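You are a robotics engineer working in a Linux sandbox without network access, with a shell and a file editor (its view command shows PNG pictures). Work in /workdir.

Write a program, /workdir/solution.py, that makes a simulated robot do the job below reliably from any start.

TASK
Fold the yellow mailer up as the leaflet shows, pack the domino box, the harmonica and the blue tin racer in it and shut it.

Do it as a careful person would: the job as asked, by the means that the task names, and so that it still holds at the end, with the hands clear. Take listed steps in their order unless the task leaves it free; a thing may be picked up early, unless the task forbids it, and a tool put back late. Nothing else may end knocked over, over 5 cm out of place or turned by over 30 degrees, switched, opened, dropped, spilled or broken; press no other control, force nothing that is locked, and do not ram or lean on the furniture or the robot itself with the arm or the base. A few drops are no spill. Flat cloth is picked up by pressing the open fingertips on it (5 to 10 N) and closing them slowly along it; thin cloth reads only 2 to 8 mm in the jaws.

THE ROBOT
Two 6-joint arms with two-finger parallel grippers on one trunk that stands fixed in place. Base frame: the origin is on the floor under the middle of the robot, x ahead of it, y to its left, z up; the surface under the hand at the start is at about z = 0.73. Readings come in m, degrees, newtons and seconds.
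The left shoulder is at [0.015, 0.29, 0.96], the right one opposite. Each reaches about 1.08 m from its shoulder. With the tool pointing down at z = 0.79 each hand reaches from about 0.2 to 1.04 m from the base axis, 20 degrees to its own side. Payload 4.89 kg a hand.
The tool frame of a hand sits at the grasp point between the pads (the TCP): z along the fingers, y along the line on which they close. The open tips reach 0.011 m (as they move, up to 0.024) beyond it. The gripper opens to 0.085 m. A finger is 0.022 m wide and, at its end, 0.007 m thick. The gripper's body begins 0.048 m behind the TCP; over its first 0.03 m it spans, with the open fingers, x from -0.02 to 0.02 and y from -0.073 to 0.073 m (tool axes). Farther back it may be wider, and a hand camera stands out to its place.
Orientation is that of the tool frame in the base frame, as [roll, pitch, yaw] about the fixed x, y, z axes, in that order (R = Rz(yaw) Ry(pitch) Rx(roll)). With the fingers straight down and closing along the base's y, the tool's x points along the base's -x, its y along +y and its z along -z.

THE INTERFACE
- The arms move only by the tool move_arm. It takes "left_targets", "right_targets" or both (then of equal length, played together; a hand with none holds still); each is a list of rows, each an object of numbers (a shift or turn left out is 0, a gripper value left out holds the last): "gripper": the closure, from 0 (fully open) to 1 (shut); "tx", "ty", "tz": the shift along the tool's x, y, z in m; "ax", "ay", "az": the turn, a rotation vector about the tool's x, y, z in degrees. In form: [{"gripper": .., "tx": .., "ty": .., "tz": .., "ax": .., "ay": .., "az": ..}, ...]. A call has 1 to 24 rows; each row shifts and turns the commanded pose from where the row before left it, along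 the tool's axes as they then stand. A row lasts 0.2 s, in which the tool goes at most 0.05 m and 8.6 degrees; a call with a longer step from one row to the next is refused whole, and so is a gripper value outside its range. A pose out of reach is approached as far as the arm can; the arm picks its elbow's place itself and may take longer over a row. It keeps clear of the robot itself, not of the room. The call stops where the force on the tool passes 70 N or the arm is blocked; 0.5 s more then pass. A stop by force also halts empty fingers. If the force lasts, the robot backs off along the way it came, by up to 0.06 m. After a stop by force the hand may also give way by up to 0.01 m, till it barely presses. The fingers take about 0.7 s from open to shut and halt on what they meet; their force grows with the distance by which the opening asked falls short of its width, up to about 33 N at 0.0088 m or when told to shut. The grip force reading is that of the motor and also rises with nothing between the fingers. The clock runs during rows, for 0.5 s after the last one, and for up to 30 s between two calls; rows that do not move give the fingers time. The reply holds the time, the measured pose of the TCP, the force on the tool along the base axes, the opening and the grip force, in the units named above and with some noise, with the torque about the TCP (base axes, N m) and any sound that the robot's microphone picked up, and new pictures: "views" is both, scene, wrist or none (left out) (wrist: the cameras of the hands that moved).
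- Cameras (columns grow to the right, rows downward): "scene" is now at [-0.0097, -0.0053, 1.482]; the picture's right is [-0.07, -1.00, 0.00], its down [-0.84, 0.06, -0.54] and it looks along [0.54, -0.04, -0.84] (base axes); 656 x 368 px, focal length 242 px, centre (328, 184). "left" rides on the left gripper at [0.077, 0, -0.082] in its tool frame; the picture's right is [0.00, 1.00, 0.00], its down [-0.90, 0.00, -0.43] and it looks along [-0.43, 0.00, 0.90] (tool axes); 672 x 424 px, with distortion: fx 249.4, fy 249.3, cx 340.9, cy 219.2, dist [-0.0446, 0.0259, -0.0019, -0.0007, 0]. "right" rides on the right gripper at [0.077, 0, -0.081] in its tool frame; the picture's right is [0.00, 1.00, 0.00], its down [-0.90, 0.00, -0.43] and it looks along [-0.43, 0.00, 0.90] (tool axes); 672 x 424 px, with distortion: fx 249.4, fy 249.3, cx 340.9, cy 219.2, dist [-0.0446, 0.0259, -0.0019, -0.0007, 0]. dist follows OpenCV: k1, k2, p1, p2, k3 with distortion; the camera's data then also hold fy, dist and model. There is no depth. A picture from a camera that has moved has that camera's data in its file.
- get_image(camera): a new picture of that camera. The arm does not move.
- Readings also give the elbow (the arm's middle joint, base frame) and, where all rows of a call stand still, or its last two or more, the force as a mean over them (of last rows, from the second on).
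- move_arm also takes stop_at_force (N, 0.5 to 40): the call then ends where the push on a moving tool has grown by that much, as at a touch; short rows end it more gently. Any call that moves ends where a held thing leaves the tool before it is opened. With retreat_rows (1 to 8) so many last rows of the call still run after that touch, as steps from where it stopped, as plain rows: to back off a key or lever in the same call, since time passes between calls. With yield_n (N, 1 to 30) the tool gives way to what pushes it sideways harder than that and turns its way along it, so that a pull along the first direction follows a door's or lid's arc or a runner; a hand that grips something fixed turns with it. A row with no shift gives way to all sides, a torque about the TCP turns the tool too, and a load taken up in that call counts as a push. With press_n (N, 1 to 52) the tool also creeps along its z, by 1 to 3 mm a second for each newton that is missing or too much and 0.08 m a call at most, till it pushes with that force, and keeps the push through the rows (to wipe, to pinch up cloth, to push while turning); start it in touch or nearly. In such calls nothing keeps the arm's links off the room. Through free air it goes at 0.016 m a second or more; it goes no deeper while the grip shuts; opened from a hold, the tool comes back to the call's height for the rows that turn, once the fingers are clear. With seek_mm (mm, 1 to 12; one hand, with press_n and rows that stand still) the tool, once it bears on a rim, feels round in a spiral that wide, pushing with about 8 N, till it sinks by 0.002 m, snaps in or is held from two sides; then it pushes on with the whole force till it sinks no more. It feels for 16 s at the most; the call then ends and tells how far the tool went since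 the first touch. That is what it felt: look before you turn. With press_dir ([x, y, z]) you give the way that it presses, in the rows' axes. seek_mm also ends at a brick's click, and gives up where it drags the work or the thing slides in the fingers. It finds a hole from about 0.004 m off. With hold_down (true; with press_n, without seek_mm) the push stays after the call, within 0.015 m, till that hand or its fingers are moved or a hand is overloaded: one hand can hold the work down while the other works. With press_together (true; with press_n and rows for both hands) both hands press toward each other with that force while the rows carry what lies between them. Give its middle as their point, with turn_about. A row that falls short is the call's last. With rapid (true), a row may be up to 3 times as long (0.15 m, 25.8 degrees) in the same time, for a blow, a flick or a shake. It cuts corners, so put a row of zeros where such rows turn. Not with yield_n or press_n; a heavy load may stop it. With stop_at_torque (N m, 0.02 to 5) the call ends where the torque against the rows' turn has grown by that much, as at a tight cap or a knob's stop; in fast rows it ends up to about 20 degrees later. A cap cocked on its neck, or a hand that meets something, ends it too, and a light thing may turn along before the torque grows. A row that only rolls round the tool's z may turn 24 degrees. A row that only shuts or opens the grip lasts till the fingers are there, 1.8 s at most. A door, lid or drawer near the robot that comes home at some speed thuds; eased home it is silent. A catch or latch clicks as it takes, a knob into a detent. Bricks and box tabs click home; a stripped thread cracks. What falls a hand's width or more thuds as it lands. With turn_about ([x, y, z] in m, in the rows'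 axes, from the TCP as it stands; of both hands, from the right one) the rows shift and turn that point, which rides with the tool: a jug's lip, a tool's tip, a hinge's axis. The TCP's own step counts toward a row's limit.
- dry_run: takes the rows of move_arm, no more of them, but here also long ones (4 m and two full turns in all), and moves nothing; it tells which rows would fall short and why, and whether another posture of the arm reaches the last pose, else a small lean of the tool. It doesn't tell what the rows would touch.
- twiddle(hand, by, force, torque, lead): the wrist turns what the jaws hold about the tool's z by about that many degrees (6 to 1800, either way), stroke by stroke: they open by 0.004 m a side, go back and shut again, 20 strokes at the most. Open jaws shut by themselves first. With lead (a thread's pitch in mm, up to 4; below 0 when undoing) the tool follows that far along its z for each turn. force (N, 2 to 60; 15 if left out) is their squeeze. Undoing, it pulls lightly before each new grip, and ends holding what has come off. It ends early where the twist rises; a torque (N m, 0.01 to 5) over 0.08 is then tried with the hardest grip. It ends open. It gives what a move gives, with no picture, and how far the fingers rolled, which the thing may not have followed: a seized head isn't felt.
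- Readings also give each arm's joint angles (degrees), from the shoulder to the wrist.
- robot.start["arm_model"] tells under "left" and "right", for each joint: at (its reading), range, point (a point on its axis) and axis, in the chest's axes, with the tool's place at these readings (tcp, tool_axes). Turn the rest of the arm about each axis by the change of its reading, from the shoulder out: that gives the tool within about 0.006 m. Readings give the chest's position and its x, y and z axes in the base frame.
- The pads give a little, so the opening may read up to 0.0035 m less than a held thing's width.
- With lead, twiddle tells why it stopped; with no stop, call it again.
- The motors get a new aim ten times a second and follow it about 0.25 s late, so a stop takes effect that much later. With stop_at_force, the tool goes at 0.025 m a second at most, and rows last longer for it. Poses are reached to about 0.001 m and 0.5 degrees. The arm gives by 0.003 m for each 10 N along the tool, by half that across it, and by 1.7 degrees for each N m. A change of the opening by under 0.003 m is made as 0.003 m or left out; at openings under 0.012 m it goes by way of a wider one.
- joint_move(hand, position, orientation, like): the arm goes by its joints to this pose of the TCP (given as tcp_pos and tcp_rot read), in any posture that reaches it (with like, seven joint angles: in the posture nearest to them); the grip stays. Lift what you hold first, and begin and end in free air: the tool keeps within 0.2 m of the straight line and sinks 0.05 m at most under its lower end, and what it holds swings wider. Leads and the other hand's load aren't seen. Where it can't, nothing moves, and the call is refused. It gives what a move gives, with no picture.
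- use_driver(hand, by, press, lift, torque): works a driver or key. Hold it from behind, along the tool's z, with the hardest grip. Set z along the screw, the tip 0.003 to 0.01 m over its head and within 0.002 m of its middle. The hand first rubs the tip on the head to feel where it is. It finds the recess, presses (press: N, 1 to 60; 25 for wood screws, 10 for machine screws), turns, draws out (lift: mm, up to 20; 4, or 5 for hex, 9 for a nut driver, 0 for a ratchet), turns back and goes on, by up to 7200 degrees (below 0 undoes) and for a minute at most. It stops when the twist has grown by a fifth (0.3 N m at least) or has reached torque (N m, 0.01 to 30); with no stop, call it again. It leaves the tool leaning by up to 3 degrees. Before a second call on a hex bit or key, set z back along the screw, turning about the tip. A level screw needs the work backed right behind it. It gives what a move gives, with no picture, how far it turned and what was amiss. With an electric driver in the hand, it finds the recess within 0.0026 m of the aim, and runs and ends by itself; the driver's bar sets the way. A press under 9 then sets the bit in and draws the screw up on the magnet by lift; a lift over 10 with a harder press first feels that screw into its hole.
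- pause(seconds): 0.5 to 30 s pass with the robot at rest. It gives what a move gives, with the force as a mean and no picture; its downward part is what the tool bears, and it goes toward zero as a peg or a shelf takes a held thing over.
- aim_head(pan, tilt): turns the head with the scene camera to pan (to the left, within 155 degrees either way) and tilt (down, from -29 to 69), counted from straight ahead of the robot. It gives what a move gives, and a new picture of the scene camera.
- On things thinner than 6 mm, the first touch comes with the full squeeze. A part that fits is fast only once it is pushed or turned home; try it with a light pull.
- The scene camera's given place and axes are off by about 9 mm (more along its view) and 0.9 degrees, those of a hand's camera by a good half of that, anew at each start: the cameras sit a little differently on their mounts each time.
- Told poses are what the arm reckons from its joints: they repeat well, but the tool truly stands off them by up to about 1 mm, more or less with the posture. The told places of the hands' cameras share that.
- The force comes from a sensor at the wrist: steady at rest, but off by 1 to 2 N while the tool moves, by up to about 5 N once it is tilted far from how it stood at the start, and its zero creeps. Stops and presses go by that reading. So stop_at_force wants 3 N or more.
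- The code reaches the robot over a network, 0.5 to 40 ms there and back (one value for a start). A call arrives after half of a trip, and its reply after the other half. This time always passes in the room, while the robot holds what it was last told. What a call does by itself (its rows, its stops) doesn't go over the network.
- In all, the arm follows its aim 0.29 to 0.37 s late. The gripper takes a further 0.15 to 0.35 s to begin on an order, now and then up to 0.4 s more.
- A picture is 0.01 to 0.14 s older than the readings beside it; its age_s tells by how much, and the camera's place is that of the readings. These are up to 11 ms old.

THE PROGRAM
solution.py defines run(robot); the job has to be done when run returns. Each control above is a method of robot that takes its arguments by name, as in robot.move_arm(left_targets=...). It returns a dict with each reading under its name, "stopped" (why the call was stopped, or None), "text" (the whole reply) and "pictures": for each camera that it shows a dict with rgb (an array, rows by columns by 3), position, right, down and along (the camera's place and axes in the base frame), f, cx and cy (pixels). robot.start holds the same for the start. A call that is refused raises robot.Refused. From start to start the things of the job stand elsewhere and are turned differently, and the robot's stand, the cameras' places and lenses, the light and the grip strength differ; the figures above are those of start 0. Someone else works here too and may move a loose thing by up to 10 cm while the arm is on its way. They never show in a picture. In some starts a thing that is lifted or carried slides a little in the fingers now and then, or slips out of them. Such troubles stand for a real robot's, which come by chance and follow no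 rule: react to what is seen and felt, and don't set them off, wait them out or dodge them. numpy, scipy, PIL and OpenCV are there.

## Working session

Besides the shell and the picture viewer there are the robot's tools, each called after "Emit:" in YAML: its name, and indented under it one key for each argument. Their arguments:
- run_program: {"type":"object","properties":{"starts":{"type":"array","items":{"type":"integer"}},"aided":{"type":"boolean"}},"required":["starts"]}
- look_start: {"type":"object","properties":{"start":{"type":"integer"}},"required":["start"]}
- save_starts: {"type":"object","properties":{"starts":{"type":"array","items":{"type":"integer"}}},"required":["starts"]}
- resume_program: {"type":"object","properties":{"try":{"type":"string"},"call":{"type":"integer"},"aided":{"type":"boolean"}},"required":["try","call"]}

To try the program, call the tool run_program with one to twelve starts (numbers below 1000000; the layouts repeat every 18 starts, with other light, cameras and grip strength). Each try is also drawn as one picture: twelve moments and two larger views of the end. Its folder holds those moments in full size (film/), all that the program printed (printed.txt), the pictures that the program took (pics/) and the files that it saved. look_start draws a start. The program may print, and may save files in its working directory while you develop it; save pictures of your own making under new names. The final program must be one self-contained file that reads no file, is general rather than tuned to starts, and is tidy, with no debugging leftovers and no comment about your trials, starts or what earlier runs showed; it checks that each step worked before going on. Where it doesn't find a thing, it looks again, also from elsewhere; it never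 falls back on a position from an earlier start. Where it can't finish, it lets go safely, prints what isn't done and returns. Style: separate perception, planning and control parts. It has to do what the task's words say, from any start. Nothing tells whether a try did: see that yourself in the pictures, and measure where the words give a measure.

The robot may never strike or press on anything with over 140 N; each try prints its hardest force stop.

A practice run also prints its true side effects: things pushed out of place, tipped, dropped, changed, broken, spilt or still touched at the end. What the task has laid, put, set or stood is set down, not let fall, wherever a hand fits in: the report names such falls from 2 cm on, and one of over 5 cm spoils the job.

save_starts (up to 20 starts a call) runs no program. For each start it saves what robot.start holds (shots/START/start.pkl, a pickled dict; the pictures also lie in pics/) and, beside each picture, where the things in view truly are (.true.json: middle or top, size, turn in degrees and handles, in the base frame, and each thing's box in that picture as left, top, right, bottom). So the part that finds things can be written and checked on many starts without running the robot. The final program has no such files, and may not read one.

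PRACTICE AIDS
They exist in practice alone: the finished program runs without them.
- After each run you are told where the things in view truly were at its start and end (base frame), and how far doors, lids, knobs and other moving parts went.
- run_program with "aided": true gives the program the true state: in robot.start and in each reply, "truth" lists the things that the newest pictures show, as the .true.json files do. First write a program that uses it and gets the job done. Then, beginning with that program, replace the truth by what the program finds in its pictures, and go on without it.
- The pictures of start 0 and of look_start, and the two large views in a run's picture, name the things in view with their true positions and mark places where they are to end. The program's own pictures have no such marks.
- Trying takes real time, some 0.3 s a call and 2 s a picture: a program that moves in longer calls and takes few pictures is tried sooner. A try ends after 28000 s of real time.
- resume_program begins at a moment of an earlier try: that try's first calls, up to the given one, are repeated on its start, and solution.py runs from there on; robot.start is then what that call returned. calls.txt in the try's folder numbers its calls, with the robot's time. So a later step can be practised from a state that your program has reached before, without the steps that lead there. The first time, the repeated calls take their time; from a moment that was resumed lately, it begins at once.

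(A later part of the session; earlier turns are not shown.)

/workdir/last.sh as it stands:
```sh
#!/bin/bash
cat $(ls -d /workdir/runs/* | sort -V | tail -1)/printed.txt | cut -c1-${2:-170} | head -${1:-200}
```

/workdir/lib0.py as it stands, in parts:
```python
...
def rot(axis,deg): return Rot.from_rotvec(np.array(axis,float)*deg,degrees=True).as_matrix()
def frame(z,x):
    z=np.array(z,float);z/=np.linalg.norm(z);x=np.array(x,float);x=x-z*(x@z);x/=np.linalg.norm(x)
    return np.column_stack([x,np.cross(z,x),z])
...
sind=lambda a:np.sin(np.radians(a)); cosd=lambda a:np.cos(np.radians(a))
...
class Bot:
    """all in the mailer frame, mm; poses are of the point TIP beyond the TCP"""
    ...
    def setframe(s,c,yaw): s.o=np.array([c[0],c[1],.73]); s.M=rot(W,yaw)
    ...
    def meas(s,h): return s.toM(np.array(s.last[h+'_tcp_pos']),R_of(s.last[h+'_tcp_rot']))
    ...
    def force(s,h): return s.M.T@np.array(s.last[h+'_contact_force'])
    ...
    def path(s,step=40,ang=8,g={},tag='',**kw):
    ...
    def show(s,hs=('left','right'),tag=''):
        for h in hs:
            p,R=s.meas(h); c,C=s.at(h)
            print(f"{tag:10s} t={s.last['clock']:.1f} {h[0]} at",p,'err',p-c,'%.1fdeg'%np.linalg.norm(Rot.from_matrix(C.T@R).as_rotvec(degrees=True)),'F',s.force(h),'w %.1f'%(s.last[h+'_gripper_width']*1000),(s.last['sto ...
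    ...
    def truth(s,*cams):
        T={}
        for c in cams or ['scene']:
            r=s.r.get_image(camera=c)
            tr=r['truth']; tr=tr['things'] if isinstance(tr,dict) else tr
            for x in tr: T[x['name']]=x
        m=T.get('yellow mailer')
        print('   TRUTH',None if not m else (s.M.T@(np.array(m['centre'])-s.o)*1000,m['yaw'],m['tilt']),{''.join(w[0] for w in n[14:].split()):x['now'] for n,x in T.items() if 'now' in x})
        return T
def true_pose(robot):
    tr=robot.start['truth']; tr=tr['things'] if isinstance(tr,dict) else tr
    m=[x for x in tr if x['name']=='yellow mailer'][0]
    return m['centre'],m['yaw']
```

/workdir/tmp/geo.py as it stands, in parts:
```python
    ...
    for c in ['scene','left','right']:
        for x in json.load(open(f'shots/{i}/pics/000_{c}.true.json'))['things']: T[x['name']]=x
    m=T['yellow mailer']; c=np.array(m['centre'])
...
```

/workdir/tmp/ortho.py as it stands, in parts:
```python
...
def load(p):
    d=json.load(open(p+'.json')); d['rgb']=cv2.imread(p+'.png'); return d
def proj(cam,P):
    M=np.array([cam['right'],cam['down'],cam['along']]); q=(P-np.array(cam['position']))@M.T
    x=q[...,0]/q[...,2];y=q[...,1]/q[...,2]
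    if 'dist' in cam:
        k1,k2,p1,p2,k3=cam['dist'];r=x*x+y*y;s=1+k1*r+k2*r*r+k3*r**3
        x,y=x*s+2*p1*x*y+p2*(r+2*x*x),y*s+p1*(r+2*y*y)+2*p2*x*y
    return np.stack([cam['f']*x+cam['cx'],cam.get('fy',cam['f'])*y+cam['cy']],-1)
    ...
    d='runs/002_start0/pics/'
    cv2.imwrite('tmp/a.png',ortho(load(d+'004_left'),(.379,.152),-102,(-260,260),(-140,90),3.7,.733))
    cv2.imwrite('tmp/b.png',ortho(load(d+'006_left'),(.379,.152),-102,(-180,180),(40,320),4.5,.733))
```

```bash
cd /workdir; cat > tmp/lay.py <<'E'
import json,pickle,numpy as np,cv2,sys
sys.path.insert(0,'tmp')
from ortho import *
tiles=[]
for i in range(18):
    T={}
    for c in ['scene','left','right']:
        for x in json.load(open(f'shots/{i}/pics/000_{c}.true.json'))['things']: T[x['name']]=x
    m=T['yellow mailer']; c=np.array(m['centre']); a=np.radians(m['yaw']); R=np.array([[np.cos(a),np.sin(a)],[-np.sin(a),np.cos(a)]])
    s=''
    for n in ['mailer leaflet','posting board']:
        if n in T: s+=f" {n[-7:]} {np.round(R@(np.array(T[n]['centre'][:2])-c[:2])*1000)} {T[n]['yaw']-m['yaw']:.0f}"
    print(i,m['centre'][:2],m['yaw'],'robot',np.round(R@(-c[:2])*1000),s)
    cam=load(f'shots/{i}/pics/000_scene')
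    U,V=np.meshgrid(np.arange(-450,600,3.3),np.arange(520,-250,-3.3))
    P=np.zeros(U.shape+(3,));P[...,:2]=c[:2]+np.stack([U,V],-1)@R/1000;P[...,2]=.731
    px=proj(cam,P).astype(np.float32); im=cv2.remap(cam['rgb'],px[...,0],px[...,1],cv2.INTER_CUBIC); cv2.putText(im,str(i),(5,20),0,.7,(0,0,255),2); tiles.append(im)
cv2.imwrite('tmp/a.png',np.vstack([np.hstack(tiles[k:k+6]) for k in (0,6,12)]))
E
python3 tmp/lay.py
```

```text
0 [0.379, 0.152] -102.0 robot [ 227. -339.]  leaflet [-153.  442.] -5 g board [358. 270.] 173
1 [0.379, 0.093] -67.0 robot [ -62. -385.]  leaflet [335. 399.] -27
2 [0.412, 0.2] -100.0 robot [ 269. -371.]  leaflet [-58. 484.] 13 g board [320. 258.] 159
3 [0.439, 0.201] -104.0 robot [ 301. -377.]  leaflet [-81. 451.] 24 g board [339. 267.] 37
4 [0.517, 0.148] -83.0 robot [  84. -531.]  g board [360.  93.] 205
5 [0.409, 0.246] -53.0 robot [ -50. -475.]  g board [ 357. -143.] -127
6 [0.455, 0.099] -93.0 robot [ 123. -449.] 
7 [0.416, 0.045] -75.0 robot [ -64. -413.]  leaflet [ 73. 481.] -11 g board [389.  18.] 178
8 [0.422, 0.094] -80.0 robot [  19. -432.]  g board [376.  92.] 6
9 [0.359, 0.112] -83.0 robot [  67. -370.]  leaflet [207. 455.] -21 g board [393. -21.] 181
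10 [0.393, 0.2] -102.0 robot [ 277. -343.]  leaflet [-104.  525.] 2 g board [306. 287.] 9
11 [0.428, 0.097] -99.0 robot [ 163. -408.]  g board [344. 224.] -11
12 [0.499, 0.193] -91.0 robot [ 202. -496.]  leaflet [-52. 456.] -14 g board [375.  -5.] 181
13 [0.406, 0.19] -68.0 robot [  24. -448.]  leaflet [306. 409.] -36 g board [389. -11.] 1
14 [0.44, 0.213] -91.0 robot [ 221. -436.]  leaflet [ -8. 462.] 6 g board [383. 174.] 33
15 [0.346, 0.202] -74.0 robot [  99. -388.]  leaflet [156. 463.] -29 g board [331.  -7.] 182
16 [0.69, 0.215] -130.0 robot [ 608. -390.]  leaflet [192. 525.] 6 g board [386.  97.] -17
17 [0.417, 0.101] -89.0 robot [  94. -419.]  g board [316. 100.] -2
```

View /workdir/tmp/a.png

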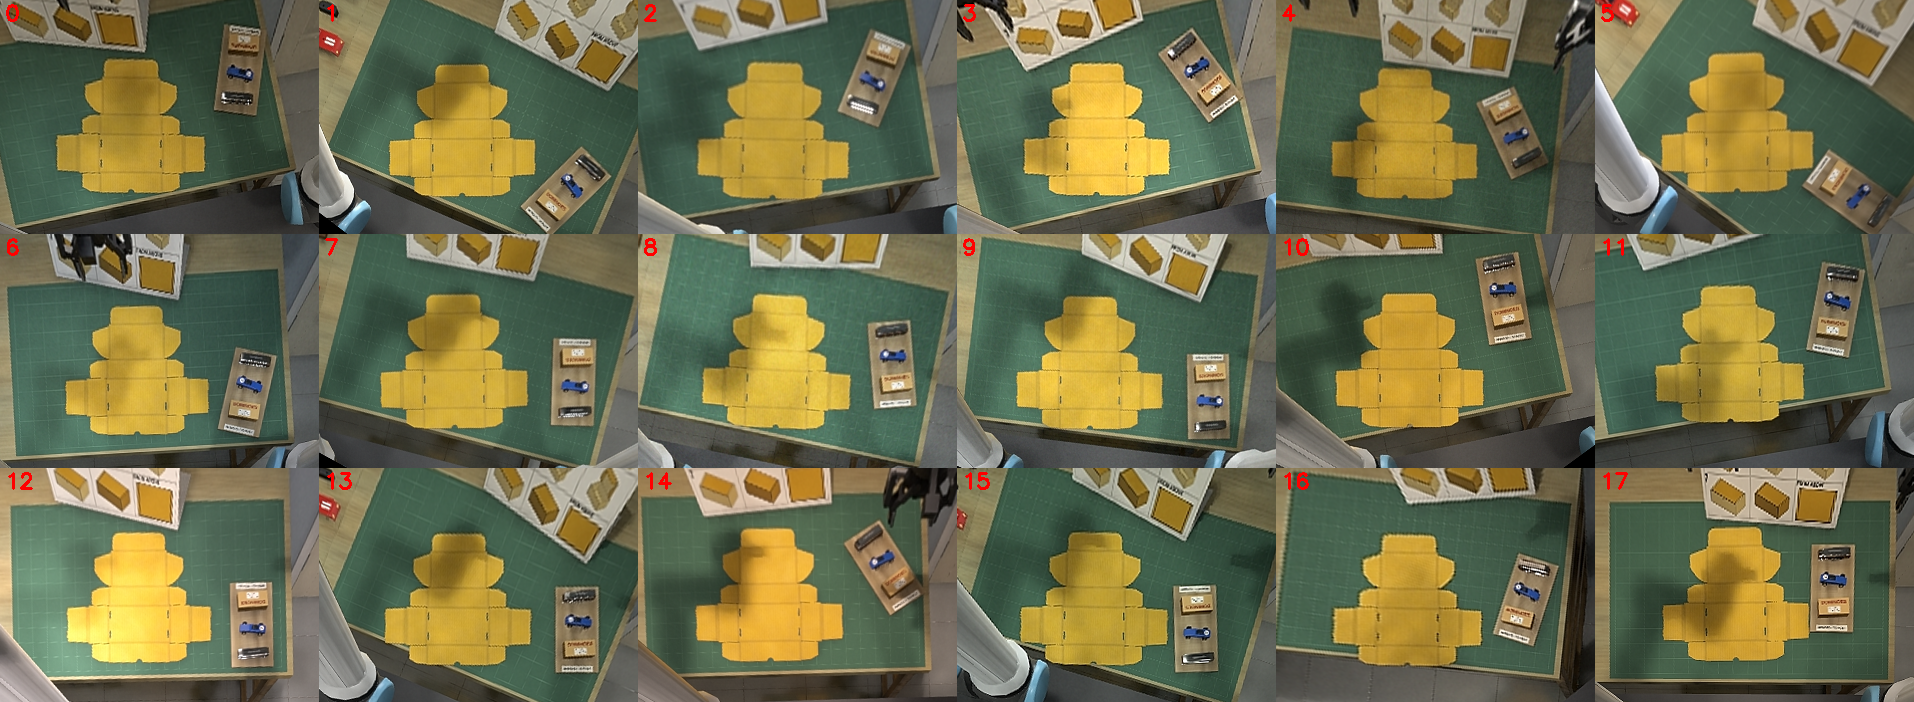

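```bash
cd /workdir; cat > lib1.py <<'E'
MAT=-0.3; CARD=2.5
def tool(back,cam):
    return frame(-np.array(back,float),cam)
def lean(tilt,az,cam):
    """tool whose body leans by tilt toward azimuth az (0=+u, 90=+v); camera toward azimuth cam"""
    ax=np.array([-sind(az),cosd(az),0]); return rot(ax,tilt)@frame(-W,[cosd(cam),sind(cam),0])
def corners(R,w=0):
    return np.array([[x,y,0] for x in(-11,11) for y in (-7.5,7.5)])@R.T
def reach(R,n): return (corners(R)@np.array(n,float)).max()
def touch(R,pt,n):
    """tip pose that puts the closed tip's foremost edge along n on the plane through pt"""
    n=np.array(n,float); C=corners(R); d=C@n; w=np.exp((d-d.max())/.5); c=(C*w[:,None]).sum(0)/w.sum()
    return (np.array(pt,float)-c,R)
def hold(b,h,u,v,R,N=30,above=None):
    z=MAT+CARD+reach(R,-W)
    b.path(**{h:[(above if above is not None else np.array([u,v,z])-R[:,2]*90,R,1),((u,v,z+6),R)]},tag='hold')
    b.path(**{h:((u,v,z-N/2.8),R)},step=4,tag='hold')
def unhold(b,h,back=90):
    p,R=b.at(h); z=MAT+CARD+reach(R,-W); q=np.array([p[0],p[1],z+6])
    b.path(**{h:[(q,R),(q-R[:,2]*back,R)]},tag='unhold')
def pry(b,h,hinge,out,L,R,top=80,N=15,shrink=0):
    """friction lift; hinge: point on the hinge (u,v); out: unit direction to the edge"""
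    hinge=np.array([hinge[0],hinge[1],MAT]); out=np.array(out,float); e=reach(R,-out)
    p=hinge+out*(L+e)
    b.path(**{h:[(p+out*6+W*30,R,1),(p+out*6+W*4,R)]},tag='pry')
    p=p-W*.5
    b.path(**{h:[(p+out*6,R),(p+out*2,R),(p-out*2.5,R)]},step=3,tag='pry')
    c=2.5
    for k in range(4):
        f=b.force(h)@out
        if abs(f-N)<2.5: break
        c+=np.clip((N-f)/2.8,-3,4); b.path(**{h:(p-out*c,R)},step=3,tag='pry')
    r=L-c; n=int(np.ceil(top/9))
    arc=[(hinge+out*(e+(r-shrink*a/top)*cosd(a))+W*(r-shrink*a/top)*sind(a),R) for a in np.linspace(0,top,n+1)[1:]]
    b.path(**{h:arc},tag='arc')
def refit(b,cams=('scene',)):
    T=b.truth(*cams); P=[];Q=[]
    for n,q in {'back wall':(0,61.5),'front wall':(0,-61.5),'left outer wall':(-103.2,0),'right outer wall':(103.2,0)}.items():
        if 'yellow mailer '+n in T: P.append(T['yellow mailer '+n]['pivot'][:2]);Q.append(q)
    m=T.get('yellow mailer')
    if m is None: print('no truth for the mailer'); return
    P.append(m['centre'][:2]);Q.append((0,0)); P=np.array(P);Q=np.array(Q)/1000
    p=P-P.mean(0);q=Q-Q.mean(0); a=np.radians(m['yaw'])
    s=(q[:,0]*p[:,1]-q[:,1]*p[:,0]).sum()+.003*np.sin(a); c=(q*p).sum()+.003*np.cos(a); yaw=np.degrees(np.arctan2(s,c))
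    b.setframe(P.mean(0)-rot(W,yaw)[:2,:2]@Q.mean(0),yaw)
E
cat lib0.py lib1.py > solution.py; cat >> solution.py <<'E'
def run(robot):
    t0=time.time()
    b=Bot(robot,*true_pose(robot)); b.watch=['fw']; refit(b)
    RR=lean(0,0,-90)
    b.path(right=((200,-140,150),RR,1))
    hold(b,'left',30,45,lean(35,115,115))
    b.path(right=[((30,-145,100),RR)],views='scene')
    pry(b,'right',(30,-61.5),-V,65,RR)
    p,_=b.meas('right')
    b.path(right=[(p+[0,-2,10],RR),(p+[0,-70,10],RR)],tag='free')
    b.path(right=[((30,-150,20),RR),((30,-100,35),RR)],step=15)
    def at(a,r=52): return (np.array([30,-61.5-r*cosd(a)-1.25*sind(a)-11,1.25+r*sind(a)]),RR)
    for a,dw in ((100,0),(120,0),(134,0),(134,0),(134,20),(140,0),(146,0),(152,0),(160,0)):
        b.path(right=[at(x) for x in np.linspace(70,a,8)],tag=f'to {a}',step=12)
        if dw: b.last=robot.pause(seconds=dw); b.show(['right'])
        b.path(right=[at(x) for x in np.linspace(a,70,5)[1:]]+[((30,-130,40),RR)],tag='back',step=20)
    b.last=robot.pause(seconds=20); b.show(['right'])
    b.truth('scene','right'); print(time.time()-t0)
E
```

```text
(no output)
```

Emit:
run_program:
  starts: [12]
  aided: true

```text
start 12: the program ran to its end; ended at 108 s after 35 calls; force stops 0; side effects: toy box is still touched; picture: runs/008_start12/film.png
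truly, at the start (base frame, m): yellow mailer middle [0.499, 0.193, 0.731], turned -91.0 degrees; domino box middle [0.557, -0.182, 0.748], turned 93.0 degrees; yellow mailer inside top [0.503, 0.193, 0.733], turned -91.0 degrees; harmonica middle [0.387, -0.182, 0.748], turned 94.0 degrees; blue tin racer middle [0.467, -0.182, 0.748], turned 84.0 degrees; yellow mailer left lid wing middle [0.688, 0.307, 0.731], turned to 0.0 degrees (shut 90.0, open 0.0); yellow mailer left back ear middle [0.594, 0.319, 0.731], turned to 0.0 degrees (shut 90.0, open 0.0); yellow mailer lid middle [0.685, 0.191, 0.731], turned to -0.0 degrees (shut 90.0, open 0.0); yellow mailer back wall middle [0.593, 0.192, 0.731], turned to -0.0 degrees (shut 90.0, open 0.0); yellow mailer tuck flap middle [0.774, 0.189, 0.731], turned to -0.0 degrees (shut 90.0, open 0.0); yellow mailer left outer wall middle [0.501, 0.329, 0.731], turned to 0.0 degrees (shut 90.0, open 0.0); yellow mailer left wall top middle [0.502, 0.365, 0.731], turned to 0.0 degrees (shut 90.0, open 0.0); mailer leaflet middle [0.956, 0.237, 0.863], turned -105.0 degrees; yellow mailer left inner wall middle [0.502, 0.401, 0.731], turned to 0.0 degrees (shut 90.0, open 0.0); posting board middle [0.487, -0.182, 0.734], turned 90.0 degrees; yellow mailer right lid wing middle [0.685, 0.074, 0.731], turned to 0.0 degrees (shut 90.0, open 0.0)
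truly, at the end (base frame, m): yellow mailer middle [0.504, 0.193, 0.731], turned -91.0 degrees; domino box middle [0.557, -0.182, 0.748], turned 93.0 degrees; yellow mailer inside top [0.508, 0.193, 0.733], turned -91.0 degrees; harmonica middle [0.387, -0.182, 0.748], turned 94.0 degrees; blue tin racer middle [0.467, -0.182, 0.748], turned 84.0 degrees; yellow mailer back wall middle [0.598, 0.192, 0.732], turned to 0.1 degrees (shut 90.0, open 0.0); yellow mailer front wall middle [0.438, 0.194, 0.764], turned to 82.8 degrees (shut 90.0, open 0.0); yellow mailer right back ear middle [0.595, 0.065, 0.732], turned to 0.1 degrees (shut 90.0, open 0.0); yellow mailer right front ear middle [0.431, 0.068, 0.762], turned to -13.1 degrees (shut 90.0, open 0.0); yellow mailer right outer wall middle [0.502, 0.057, 0.732], turned to 0.1 degrees (shut 90.0, open 0.0); yellow mailer lid middle [0.69, 0.191, 0.732], turned to -0.1 degrees (shut 90.0, open 0.0); yellow mailer left back ear middle [0.598, 0.32, 0.732], turned to 0.0 degrees (shut 90.0, open 0.0); yellow mailer right wall top middle [0.502, 0.022, 0.732], turned to -0.0 degrees (shut 90.0, open 0.0); yellow mailer right lid wing middle [0.69, 0.075, 0.732], turned to 0.0 degrees (shut 90.0, open 0.0); yellow mailer left front ear middle [0.434, 0.321, 0.762], turned to -13.1 degrees (shut 90.0, open 0.0); yellow mailer left outer wall middle [0.506, 0.329, 0.732], turned to 0.1 degrees (shut 90.0, open 0.0)
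truly, parts that move: yellow mailer left lid wing turns from 90 (shut) to 0 (open) degrees: 0 at the start, 0 to 0 on the way, -0 at the end; yellow mailer left back ear turns from 90 (shut) to 0 (open) degrees: 0 at the start, 0 to 0 on the way, 0 at the end; yellow mailer lid turns from 90 (shut) to 0 (open) degrees: -0 at the start, -0.1 to -0 on the way, -0.1 at the end; yellow mailer back wall turns from 90 (shut) to 0 (open) degrees: -0 at the start, -0 to 0.4 on the way, 0.1 at the end; yellow mailer tuck flap turns from 90 (shut) to 0 (open) degrees: -0 at the start, -0 to -0 on the way, -0 at the end; yellow mailer left outer wall turns from 90 (shut) to 0 (open) degrees: 0 at the start, 0 to 0.4 on the way, 0.1 at the end; yellow mailer left wall top turns from 90 (shut) to 0 (open) degrees: 0 at the start, 0 to 0 on the way, 0 at the end; yellow mailer left inner wall turns from 90 (shut) to 0 (open) degrees: 0 at the start, 0 to 0 on the way, 0 at the end
deg F [0.2 0.2 0.2] w 0.0   fw=35.2
           t=23.1 r at [  29.5 -101.4   36.1] err [-0.5 -1.4  1.1] 0.2deg F [-0.4 -4.8  2.5] w 0.0   fw=59.4
to 100     t=25.5 r at [ 29.8 -66.   52.6] err [-0.2 -1.3  0.1] 0.1deg F [ 0.3 -4.8  0.3] w 0.0   fw=93.1
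back       t=27.4 r at [  30.4 -130.5   40.2] err [ 0.4 -0.5  0.2] 0.3deg F [ 0.5 -0.1  0.2] w 0.0   fw=45.0
to 120     t=30.2 r at [ 29.4 -48.5  47.7] err [-0.6 -1.   1.4] 0.3deg F [-0.7 -3.6  3.9] w 0.0   fw=113.3
back       t=32.1 r at [  30.  -130.6   40.6] err [ 0.  -0.6  0.6] 0.3deg F [ 0.1 -0.2  0.4] w 0.0   fw=55.7
to 134     t=34.9 r at [ 29.9 -38.   40.3] err [-0.1 -0.7  1.6] 0.3deg F [-1.4 -3.   3.4] w 0.0   fw=128.4
back       t=36.8 r at [  30.  -130.3   40. ] err [ 0.  -0.3  0. ] 0.2deg F [-0.4 -0.  -0.2] w 0.0   fw=63.7
to 134     t=39.6 r at [ 29.6 -38.7  39.8] err [-0.4 -1.5  1.1] 0.1deg F [-0.3 -2.8  3.2] w 0.0   fw=128.2
back       t=41.4 r at [  30.1 -131.3   39.4] err [ 0.1 -1.3 -0.6] 0.2deg F [ 0.  -0.4  0.7] w 0.0   fw=66.5
to 134     t=44.3 r at [ 29.9 -38.4  39.5] err [-0.1 -1.2  0.8] 0.2deg F [-0.8 -2.4  4.4] w 0.0   fw=128.5
           t=64.8 r at [ 29.9 -38.4  39.3] err [-0.1 -1.2  0.6] 0.2deg F [-0.5 -2.7  3.5] w 0.0   fw=128.8
back       t=67.5 r at [  30.2 -130.5   38.5] err [ 0.2 -0.5 -1.5] 0.1deg F [ 0.3 -0.6  0.6] w 0.0   fw=76.3
to 140     t=70.3 r at [ 29.5 -34.8  34.8] err [-0.5 -1.3  0.1] 0.1deg F [-0.6 -4.7  4.6] w 0.0   fw=135.6
back       t=73.1 r at [  30.1 -131.    38.5] err [ 0.1 -1.  -1.5] 0.2deg F [0.2 0.  0.2] w 0.0   fw=77.5
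to 146     t=75.9 r at [ 29.9 -32.5  32.7] err [-0.1 -2.4  2.4] 0.1deg F [ 1.3 -7.1  7.6] w 0.0   fw=139.5
back       t=77.7 r at [  30.1 -131.3   38.9] err [ 0.1 -1.3 -1.1] 0.3deg F [-0.1  0.2  0.4] w 0.0   fw=78.9
to 152     t=80.6 r at [ 29.5 -30.4  29.8] err [-0.5 -3.2  4.1] 0.2deg F [  2.2 -11.7  15.9] w 0.0   fw=143.4
back       t=82.4 r at [  29.6 -131.9   39.6] err [-0.4 -1.9 -0.4] 0.3deg F [-0.1  0.2  0.5] w 0.0   fw=80.6
to 160     t=85.3 r at [ 29.9 -29.   26.7] err [-0.1 -4.9  7.7] 0.1deg F [  5.2 -15.1  20.4] w 0.0   fw=147.6
back       t=87.9 r at [  29.4 -132.    38.8] err [-0.6 -2.  -1.2] 0.2deg F [0.3 0.1 0.1] w 0.0   fw=82.8
           t=108.4 r at [  29.4 -131.8   38.8] err [-0.6 -1.8 -1.2] 0.2deg F [0.4 0.1 0.4] w 0.0   fw=82.8
   TRUTH (array([0.5, 5.1, 1. ]), -91.0, 0) {'bw': 0.1, 'fw': 82.8, 'rbe': 0.1, 'rfe': -13.1, 'row': 0.1, 'l': -0.1, 'lbe': 0.0, 'rwt': -0.0, 'rlw': 0.0, 'lfe': -13.1, 'low': 0.1}
92.89708948135376
```

```bash
cd /workdir; ./last.sh 16
```

```text
   TRUTH (array([0., 0., 1.]), -91.0, 0) {'llw': 0.0, 'lbe': 0.0, 'l': -0.0, 'bw': -0.0, 'tf': -0.0, 'low': 0.0, 'lwt': 0.0, 'liw': 0.0, 'rlw': 0.0}
           t=2.9 r at [ 200.  -140.3  149.7] err [-0.  -0.3 -0.3] 0.2deg F [-0.3 -0.2  1. ] w 0.0   fw=0.0
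hold       t=8.1 l at [29.8 44.2 14.9] err [-0.2 -0.8  0.4] 0.4deg F [ 0.  -0.3  0.7] w 0.0   fw=0.0
hold       t=9.8 l at [29.5 44.6  8.6] err [-0.5 -0.4 10.8] 0.7deg F [-0.7 -7.6 33.8] w 0.0   fw=-0.0
           t=11.6 r at [  30.3 -145.5  100.4] err [ 0.3 -0.5  0.4] 0.2deg F [ 0.  -0.6  0.1] w 0.0   fw=-0.0
pry        t=12.8 r at [  30.5 -144.4    3.9] err [ 0.5 -0.9  0.2] 0.1deg F [ 0.1 -0.3  0.9] w 0.0   fw=-0.0
pry        t=14.7 r at [  30.2 -137.5   -0.1] err [ 0.2 -2.5  0.7] 0.2deg F [ 1.7 -7.4  3.3] w 0.0   fw=-0.0
pry        t=15.5 r at [  29.6 -136.2   -0.4] err [-0.4 -3.9  0.4] 0.3deg F [  1.  -10.1   3.8] w 0.0   fw=-0.0
pry        t=16.3 r at [  29.7 -135.8   -0.4] err [-0.3 -5.3  0.4] 0.5deg F [  0.  -12.4   2.4] w 0.0   fw=-0.0
pry        t=17.2 r at [  29.9 -134.6   -0.3] err [-0.1 -5.   0.5] 0.6deg F [  0.4 -14.    3. ] w 0.0   fw=-0.0
arc        t=19.6 r at [ 29.9 -84.5  62.4] err [-0.1 -2.1  6.5] 0.2deg F [ 0.3 -5.2  4.7] w 0.0   fw=75.7
free       t=20.9 r at [  30.2 -154.9   73.3] err [ 0.3 -0.4  0.9] 0.3deg F [0.2 0.2 0.2] w 0.0   fw=35.2
           t=23.1 r at [  29.5 -101.4   36.1] err [-0.5 -1.4  1.1] 0.2deg F [-0.4 -4.8  2.5] w 0.0   fw=59.4
to 100     t=25.5 r at [ 29.8 -66.   52.6] err [-0.2 -1.3  0.1] 0.1deg F [ 0.3 -4.8  0.3] w 0.0   fw=93.1
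back       t=27.4 r at [  30.4 -130.5   40.2] err [ 0.4 -0.5  0.2] 0.3deg F [ 0.5 -0.1  0.2] w 0.0   fw=45.0
to 120     t=30.2 r at [ 29.4 -48.5  47.7] err [-0.6 -1.   1.4] 0.3deg F [-0.7 -3.6  3.9] w 0.0   fw=113.3
```

```bash
cd /workdir; python3 - <<'E'
s=open('lib1.py').read()
s=s.replace("""    b.path(**{h:((u,v,z-N/2.8),R)},step=4,tag='hold')""","""    d=-W*.72+R[:,2]*.28; d=d/-d[2]
    b.path(**{h:[((u,v,z),R),(np.array([u,v,z])+d*N/2.9,R)]},step=4,tag='hold')""")
s=s.replace("""    p,R=b.at(h); z=MAT+CARD+reach(R,-W); q=np.array([p[0],p[1],z+6])
    b.path(**{h:[(q,R),(q-R[:,2]*back,R)]},tag='unhold')""","""    p,_=b.meas(h); R=b.at(h)[1]; q=p+W*6
    b.path(**{h:[(p,R),(q,R),(q-R[:,2]*back,R)]},tag='unhold')""")
s+='''
def grip(w): return float(np.clip(1-w/85,0,1))
def ext(w): return 24.2-(11+np.sqrt(57.5**2-(w/2-5.5)**2)-44)
def front_wall(b,dwell=(30,)):
    RR=lean(0,0,-90)
    hold(b,'left',30,45,lean(35,115,115),N=35)
    b.path(right=[((30,-145,100),RR,1)])
    pry(b,'right',(30,-61.5),-V,65,RR)
    p,_=b.meas('right')
    b.path(right=[(p+[0,-2,10],RR),(p+[0,-70,10],RR)],tag='free')
    b.path(right=[((30,-150,20),RR),((30,-100,35),RR)],step=15)
    def at(a,r=52): return (np.array([30,-61.5-r*cosd(a)-1.25*sind(a)-11,1.25+r*sind(a)]),RR)
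    for dw in dwell:
        b.path(right=[at(x) for x in np.linspace(70,140,8)],tag=f'over',step=12)
        while dw>0: b.last=b.r.pause(seconds=min(dw,30)); dw-=30
        b.show(['right'])
        b.path(right=[at(x) for x in np.linspace(140,70,5)[1:]]+[((30,-110,50),RR)],tag='back',step=20)
    b.path(right=((60,-110,130),RR))
    unhold(b,'left')
def back_wall(b,dwell=30):
    RH=lean(30,-150,180); RP=lean(0,0,0)
    b.path(right=((200,0,170),lean(0,0,-40)))
    hold(b,'left',0,185,RH,N=35)
    b.path(right=[((100,270,150),RP),((0,300,100),RP)],views='scene')
    pry(b,'right',(0,246),V,58,RP,top=86)
    p,_=b.meas('right')
    b.path(right=[(p+[0,2,12],RP),(p+[0,20,40],RP)],tag='free')
    unhold(b,'left')
    hold(b,'left',-150,-15,lean(35,180,180),N=35,above=(-200,-15,130))
    def pin(th,psi,along=24,dr=0):
        c=np.array([0,61.5,1])+(184.6+dr)*np.array([0,cosd(th),sind(th)]); f=np.array([0,cosd(psi),sind(psi)])
        return (c+f*along,tool(f,U))
    b.path(right=[(*pin(0,62,90),grip(52)),pin(0,62,24)],views='both',tag='straddle')
    b.path(right=[(*pin(0,62,24),1)],tag='pinch')
    for ths in ((8,16,24),(35,50,65,80,95),(110,125,138)):
        b.path(right=[pin(t,62+53*max(0,t-24)/114,dr=3*t/138) for t in ths],step=20,tag='lift',views='scene')
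    b.last=b.r.pause(seconds=dwell); b.show()
    b.path(right=[pin(t,p) for t,p in ((120,108),(100,98),(80,90))],step=25)
    b.path(right=[(*pin(80,90),grip(50)),pin(80,90,80)],views='scene')
    unhold(b,'left')
'''
open('lib1.py','w').write(s)
E
cat lib0.py lib1.py > solution.py; cat >> solution.py <<'E'
def run(robot):
    b=Bot(robot,*true_pose(robot)); b.watch=['fw','bw','l','tf','low']; refit(b)
    b.path(right=((200,-140,150),lean(0,0,-90),1))
    front_wall(b,(2,6,12,30,60))
    refit(b)
    back_wall(b)
    refit(b,('scene','left','right'))
E
```

```text
(no output)
```

Emit:
run_program:
  starts: [12]
  aided: true

```text
start 12: the program ran to its end; ended at 236 s after 57 calls; force stops 0; side effects: none; picture: runs/009_start12/film.png
truly, at the start (base frame, m): yellow mailer middle [0.499, 0.193, 0.731], turned -91.0 degrees; domino box middle [0.557, -0.182, 0.748], turned 93.0 degrees; yellow mailer inside top [0.503, 0.193, 0.733], turned -91.0 degrees; harmonica middle [0.387, -0.182, 0.748], turned 94.0 degrees; blue tin racer middle [0.467, -0.182, 0.748], turned 84.0 degrees; yellow mailer left lid wing middle [0.688, 0.307, 0.731], turned to 0.0 degrees (shut 90.0, open 0.0); yellow mailer left back ear middle [0.594, 0.319, 0.731], turned to 0.0 degrees (shut 90.0, open 0.0); yellow mailer lid middle [0.685, 0.191, 0.731], turned to -0.0 degrees (shut 90.0, open 0.0); yellow mailer back wall middle [0.593, 0.192, 0.731], turned to -0.0 degrees (shut 90.0, open 0.0); yellow mailer tuck flap middle [0.774, 0.189, 0.731], turned to -0.0 degrees (shut 90.0, open 0.0); yellow mailer left outer wall middle [0.501, 0.329, 0.731], turned to 0.0 degrees (shut 90.0, open 0.0); yellow mailer left wall top middle [0.502, 0.365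, 0.731], turned to 0.0 degrees (shut 90.0, open 0.0); mailer leaflet middle [0.956, 0.237, 0.863], turned -105.0 degrees; yellow mailer left inner wall middle [0.502, 0.401, 0.731], turned to 0.0 degrees (shut 90.0, open 0.0); posting board middle [0.487, -0.182, 0.734], turned 90.0 degrees; yellow mailer right lid wing middle [0.685, 0.074, 0.731], turned to 0.0 degrees (shut 90.0, open 0.0)
truly, at the end (base frame, m): yellow mailer middle [0.503, 0.193, 0.732], turned -91.0 degrees; domino box middle [0.557, -0.182, 0.748], turned 93.0 degrees; yellow mailer inside top [0.507, 0.192, 0.733], turned -91.0 degrees; harmonica middle [0.387, -0.182, 0.748], turned 94.0 degrees; blue tin racer middle [0.467, -0.182, 0.748], turned 84.0 degrees; yellow mailer left inner wall middle [0.507, 0.4, 0.732], turned to 0.0 degrees (shut 90.0, open 0.0); yellow mailer left wall top middle [0.506, 0.364, 0.732], turned to 1.2 degrees (shut 90.0, open 0.0); yellow mailer left front ear middle [0.439, 0.321, 0.762], turned to -0.9 degrees (shut 90.0, open 0.0); yellow mailer left outer wall middle [0.505, 0.329, 0.732], turned to -0.0 degrees (shut 90.0, open 0.0); yellow mailer left back ear middle [0.598, 0.318, 0.732], turned to 0.1 degrees (shut 90.0, open 0.0); yellow mailer front wall middle [0.436, 0.194, 0.763], turned to 81.4 degrees (shut 90.0, open 0.0); yellow mailer left lid wing middle [0.692, 0.305, 0.732], turned to 0.1 degrees (shut 90.0, open 0.0); yellow mailer back wall middle [0.597, 0.191, 0.732], turned to -0.0 degrees (shut 90.0, open 0.0); yellow mailer right front ear middle [0.434, 0.066, 0.762], turned to -0.9 degrees (shut 90.0, open 0.0); yellow mailer lid middle [0.689, 0.189, 0.731], turned to 0.0 degrees (shut 90.0, open 0.0); yellow mailer right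 outer wall middle [0.5, 0.057, 0.732], turned to 0.1 degrees (shut 90.0, open 0.0)
truly, parts that move: yellow mailer left lid wing turns from 90 (shut) to 0 (open) degrees: 0 at the start, 0 to 0.1 on the way, 0.1 at the end; yellow mailer left back ear turns from 90 (shut) to 0 (open) degrees: 0 at the start, 0 to 0.1 on the way, 0.1 at the end; yellow mailer lid turns from 90 (shut) to 0 (open) degrees: -0 at the start, -0.1 to -0 on the way, 0 at the end; yellow mailer back wall turns from 90 (shut) to 0 (open) degrees: -0 at the start, -0 to 0.1 on the way, -0 at the end; yellow mailer tuck flap turns from 90 (shut) to 0 (open) degrees: -0 at the start, -0 to 0.1 on the way, 0.1 at the end; yellow mailer left outer wall turns from 90 (shut) to 0 (open) degrees: 0 at the start, -0.2 to 0.5 on the way, -0 at the end; yellow mailer left wall top turns from 90 (shut) to 0 (open) degrees: 0 at the start, 0 to 1.8 on the way, 1.2 at the end; yellow mailer left inner wall turns from 90 (shut) to 0 (open) degrees: 0 at the start, 0 to 0 on the way, 0 at the end
8.8] 0.3deg F [-0.1 -0.4 -0.2] w 0.0   fw=None bw=-0.0 l=0.0 tf=0.1 low=0.1
pry        t=178.2 r at [ 55.4 276.5  27.4] err [ 55.4 -16.5  28.2] 0.2deg F [-0.3 -0.6  0.1] w 0.0   fw=None bw=-0.0 l=0.0 tf=0.1 low=0.1
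arc        t=180.9 r at [ 56.1 239.7  67.1] err [ 56.1 -16.6  28. ] 0.3deg F [-0.   0.2  0.4] w 0.0   fw=None bw=-0.0 l=0.0 tf=0.1 low=0.1
free       t=182.3 r at [112.5 242.3 134.9] err [ 56.4 -17.4  27.8] 0.3deg F [ 0.1 -0.2  0.2] w 0.0   fw=81.5 bw=-0.0 l=0.0 tf=0.1 low=0.1
unhold     t=183.9 l at [-38.8 161.2  90.7] err [-0.1 -1.1 -0.3] 0.3deg F [ 1.3  0.8 -0.2] w 0.0   fw=81.5 bw=-0.0 l=0.0 tf=0.1 low=0.1
hold       t=186.8 l at [-149.7  -15.7   14.8] err [ 0.3 -0.7  0.3] 0.4deg F [1.  0.5 0.1] w 0.0   fw=81.5 bw=-0.0 l=0.0 tf=0.1 low=0.1
hold       t=188.6 l at [-150.   -15.5    8.3] err [-2.1 -0.5 11.8] 0.6deg F [-0.7 -7.2 39.5] w 0.0   fw=81.5 bw=-0.0 l=0.0 tf=0.1 low=-0.2
straddle   t=190.3 r at [ 90.7 252.8 123.8] err [ 90.7  -4.5 101.7] 17.0deg F [-0.7 -1.1  0.4] w 52.6   fw=81.5 bw=-0.0 l=0.0 tf=0.1 low=-0.2
pinch      t=192.0 r at [ 89.8 253.2 123.9] err [ 89.8  -4.2 101.7] 17.1deg F [-0.1 -1.3  0.2] w 0.0   fw=81.5 bw=-0.0 l=0.0 tf=0.1 low=-0.2
lift       t=193.8 r at [ 90.1 216.4 191. ] err [ 90.1 -25.5  93.5] 17.1deg F [-0.9 -1.2 -0.2] w 0.0   fw=81.5 bw=-0.0 l=0.0 tf=0.1 low=-0.2
lift       t=197.3 r at [ 90.8  -6.9 241.8] err [ 90.8 -50.   31. ] 16.9deg F [0.3 1.1 0.5] w 0.0   fw=81.5 bw=-0.0 l=0.0 tf=None low=-0.2
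lift       t=199.7 r at [  90.5 -114.7  143. ] err [ 90.5 -26.7  -5.2] 16.9deg F [1.3 0.9 0.9] w 0.0   fw=81.5 bw=-0.0 l=None tf=None low=-0.2
           t=230.2 l at [-149.9  -14.5    8.4] err [-2.   0.5 11.9] 0.7deg F [ 0.6 -4.5 39. ] w 0.0   fw=81.4 bw=-0.0 l=None tf=None low=-0.2
           t=230.2 r at [  90.5 -114.5  143.1] err [ 90.5 -26.5  -5.1] 16.9deg F [1.2 1.2 1. ] w 0.0   fw=81.4 bw=-0.0 l=None tf=None low=-0.2
           t=232.7 r at [ 91.3  42.  252.6] err [ 91.3 -51.5  45.8] 16.8deg F [-0.1 -0.1  0.1] w 0.0   fw=81.4 bw=-0.0 l=0.0 tf=None low=-0.2
           t=234.5 r at [ 91.   26.1 306. ] err [ 91.  -67.5  43.2] 16.9deg F [0.6 0.4 0.7] w 49.7   fw=81.4 bw=-0.0 l=0.0 tf=None low=-0.2
unhold     t=236.2 l at [-201.8  -14.3   88.7] err [-0.3  0.1  0.6] 0.3deg F [ 1.2 -0.2  0. ] w 0.0   fw=81.4 bw=-0.0 l=0.0 tf=None low=-0.0
   TRUTH (array([-0.2,  0.6,  2. ]), -91.0, 0) {'liw': 0.0, 'lwt': 1.2, 'lfe': -0.9, 'low': -0.0, 'lbe': 0.1, 'fw': 81.4, 'llw': 0.1, 'bw': -0.0, 'rfe': -0.9, 'l': 0.0, 'row': 0.1}
```

```bash
cd /workdir; ./last.sh 36
```

```text
   TRUTH (array([0., 0., 1.]), -91.0, 0) {'llw': 0.0, 'lbe': 0.0, 'l': -0.0, 'bw': -0.0, 'tf': -0.0, 'low': 0.0, 'lwt': 0.0, 'liw': 0.0, 'rlw': 0.0}
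           t=2.9 r at [ 200.2 -140.4  149.8] err [ 0.2 -0.4 -0.2] 0.3deg F [-0.1 -0.5  0.5] w 0.0   fw=0.0 bw=-0.0 l=-0.0 tf=None low=None
hold       t=8.1 l at [29.6 44.5 14.8] err [-0.4 -0.5  0.3] 0.1deg F [ 0.  -0.4  0.8] w 0.0   fw=0.0 bw=-0.0 l=-0.0 tf=None low=0.0
hold       t=10.0 l at [29.8 44.8  8.6] err [-1.   1.6 12.1] 0.3deg F [-4.1 -4.  35.7] w 0.0   fw=-0.0 bw=0.0 l=-0.0 tf=None low=0.0
           t=12.5 r at [  30.3 -145.5  100.4] err [ 0.3 -0.5  0.4] 0.3deg F [-0.1 -0.2  0.3] w 0.0   fw=-0.0 bw=0.0 l=-0.0 tf=None low=0.0
pry        t=13.7 r at [  30.4 -143.2    3.7] err [0.4 0.3 0. ] 0.2deg F [0.2 0.  0.9] w 0.0   fw=-0.0 bw=0.0 l=-0.0 tf=None low=0.0
pry        t=15.6 r at [  30.7 -137.9   -0.4] err [ 0.7 -2.9  0.4] 0.4deg F [ 0.8 -7.5  3.4] w 0.0   fw=-0.0 bw=0.0 l=-0.0 tf=None low=0.0
pry        t=16.4 r at [  30.  -137.    -0.2] err [ 0.  -4.7  0.6] 0.7deg F [  1.8 -13.8   4.2] w 0.0   fw=-0.0 bw=0.0 l=-0.0 tf=None low=0.0
arc        t=18.8 r at [ 30.4 -84.1  63.7] err [ 0.4 -1.2  5.1] 0.2deg F [ 1.8 -7.2 12.6] w 0.0   fw=77.8 bw=0.1 l=-0.0 tf=None low=0.5
free       t=20.1 r at [  30.4 -153.5   73.6] err [ 0.   0.6 -0.1] 0.2deg F [ 0.1 -0.4  0.4] w 0.0   fw=36.5 bw=0.1 l=-0.0 tf=None low=0.5
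           t=22.3 r at [  29.9 -100.8   35.9] err [-0.1 -0.8  0.9] 0.1deg F [ 0.3 -4.   2. ] w 0.0   fw=62.4 bw=0.1 l=-0.0 tf=None low=0.5
over       t=24.7 r at [ 30.  -34.2  37. ] err [ 0.  -0.7  2.3] 0.2deg F [ 1.4 -5.7  4.8] w 0.0   fw=136.0 bw=0.1 l=-0.1 tf=None low=0.1
           t=27.3 r at [ 30.  -34.   36.8] err [ 0.  -0.5  2.1] 0.2deg F [ 1.6 -5.   4.2] w 0.0   fw=136.3 bw=0.1 l=-0.1 tf=None low=0.1
back       t=28.9 r at [  30.6 -109.6   50.3] err [0.6 0.4 0.3] 0.2deg F [0.2 0.1 0.3] w 0.0   fw=75.3 bw=0.1 l=-0.1 tf=None low=0.1
over       t=31.3 r at [ 30.5 -33.8  36.9] err [ 0.5 -0.3  2.2] 0.2deg F [ 0.5 -4.2  5.4] w 0.0   fw=136.5 bw=0.1 l=-0.1 tf=None low=0.1
           t=37.9 r at [ 30.5 -33.6  36.7] err [ 0.5 -0.1  2. ] 0.2deg F [ 0.4 -4.1  5.1] w 0.0   fw=136.9 bw=0.1 l=-0.1 tf=None low=0.1
back       t=39.5 r at [  30.1 -109.9   50.8] err [0.1 0.1 0.8] 0.2deg F [-0.2 -0.   0.4] w 0.0   fw=80.8 bw=0.1 l=-0.1 tf=None low=0.1
over       t=41.9 r at [ 30.  -33.4  37. ] err [0.  0.1 2.3] 0.2deg F [ 0.8 -4.3  5. ] w 0.0   fw=136.5 bw=0.1 l=-0.1 tf=None low=0.1
           t=54.5 r at [ 30.  -33.1  36.8] err [0.  0.3 2.1] 0.2deg F [ 0.5 -4.1  5. ] w 0.0   fw=136.9 bw=0.1 l=-0.1 tf=None low=0.1
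back       t=56.1 r at [  30.6 -109.7   50.8] err [0.6 0.3 0.8] 0.1deg F [ 0.  -0.3  0.7] w 0.0   fw=81.4 bw=0.1 l=-0.1 tf=None low=0.1
over       t=58.5 r at [ 30.6 -33.8  36.9] err [ 0.6 -0.3  2.2] 0.2deg F [ 0.8 -4.7  4.5] w 0.0   fw=136.4 bw=0.1 l=-0.1 tf=None low=0.1
           t=89.0 r at [ 30.6 -33.6  36.7] err [ 0.6 -0.1  2. ] 0.2deg F [ 0.6 -4.   4.1] w 0.0   fw=136.7 bw=0.1 l=-0.1 tf=None low=0.1
back       t=90.7 r at [  30.7 -109.2   50.8] err [0.7 0.8 0.8] 0.2deg F [ 0.  -0.4  0.6] w 0.0   fw=81.4 bw=0.1 l=-0.1 tf=None low=0.1
over       t=93.1 r at [ 30.  -33.6  36.9] err [-0.  -0.1  2.2] 0.2deg F [-0.1 -5.2  4.4] w 0.0   fw=136.6 bw=0.1 l=-0.1 tf=None low=0.1
           t=154.2 r at [ 30.2 -33.2  36.7] err [0.2 0.3 2. ] 0.1deg F [-0.  -4.6  4.5] w 0.0   fw=137.0 bw=0.1 l=-0.1 tf=None low=0.1
back       t=155.8 r at [  30.2 -109.5   50.6] err [0.2 0.5 0.6] 0.2deg F [ 0.3  0.1 -0.3] w 0.0   fw=81.5 bw=0.1 l=-0.1 tf=None low=0.1
           t=157.1 r at [  60.6 -109.4  130.6] err [0.6 0.6 0.6] 0.2deg F [ 0.1 -0.5  0.2] w 0.0   fw=81.5 bw=0.1 l=-0.1 tf=None low=0.1
unhold     t=158.7 l at [ 8.7 93.9 88.9] err [ 0.  -0.5  0.5] 0.1deg F [ 0.4 -0.4  0.9] w 0.0   fw=81.5 bw=0.1 l=-0.1 tf=0.0 low=0.1
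   TRUTH (array([0.6, 3.1, 1. ]), -91.0, 0) {'bw': 0.1, 'l': -0.1, 'fw': 81.5, 'rfe': -0.9, 'rbe': 0.1, 'lbe': 0.1, 'rlw': 0.0, 'llw': -0.0, 'row': 0.2, 'low': 0.1, 'tf':
           t=161.6 r at [200.   -0.2 170.3] err [-0.  -0.2  0.3] 0.4deg F [-0.2 -0.4  0.3] w 0.0   fw=81.5 bw=0.1 l=-0.1 tf=None low=None
hold       t=164.7 l at [  0.1 184.8  14.9] err [ 0.1 -0.2  0.1] 0.4deg F [1.  0.6 0.2] w 0.0   fw=None bw=0.1 l=-0.1 tf=0.0 low=None
hold       t=166.5 l at [  0.1 184.6   7.1] err [-1.4 -1.3 10.3] 0.5deg F [-0.9 -5.  22.9] w 0.0   fw=None bw=-0.0 l=0.0 tf=0.0 low=None
           t=169.2 r at [ 56.  282.  128.4] err [ 56.  -18.   28.4] 0.2deg F [-0.5 -0.4  0.5] w 0.0   fw=None bw=-0.0 l=0.0 tf=0.1 low=0.1
pry        t=171.4 r at [ 56.6 300.3  32.9] err [ 56.6 -17.2  29.2] 0.3deg F [ 0.  -0.5  0.4] w 0.0   fw=None bw=-0.0 l=0.0 tf=0.1 low=0.1
pry        t=174.1 r at [ 55.6 292.4  27.7] err [ 55.6 -16.6  28.5] 0.3deg F [-0.1 -0.3  1. ] w 0.0   fw=None bw=-0.0 l=0.0 tf=0.1 low=0.1
pry        t=175.1 r at [ 56.2 288.3  27.5] err [ 56.2 -16.7  28.3] 0.2deg F [ 0.  -0.9  0.6] w 0.0   fw=None bw=-0.0 l=0.0 tf=0.1 low=0.1
```

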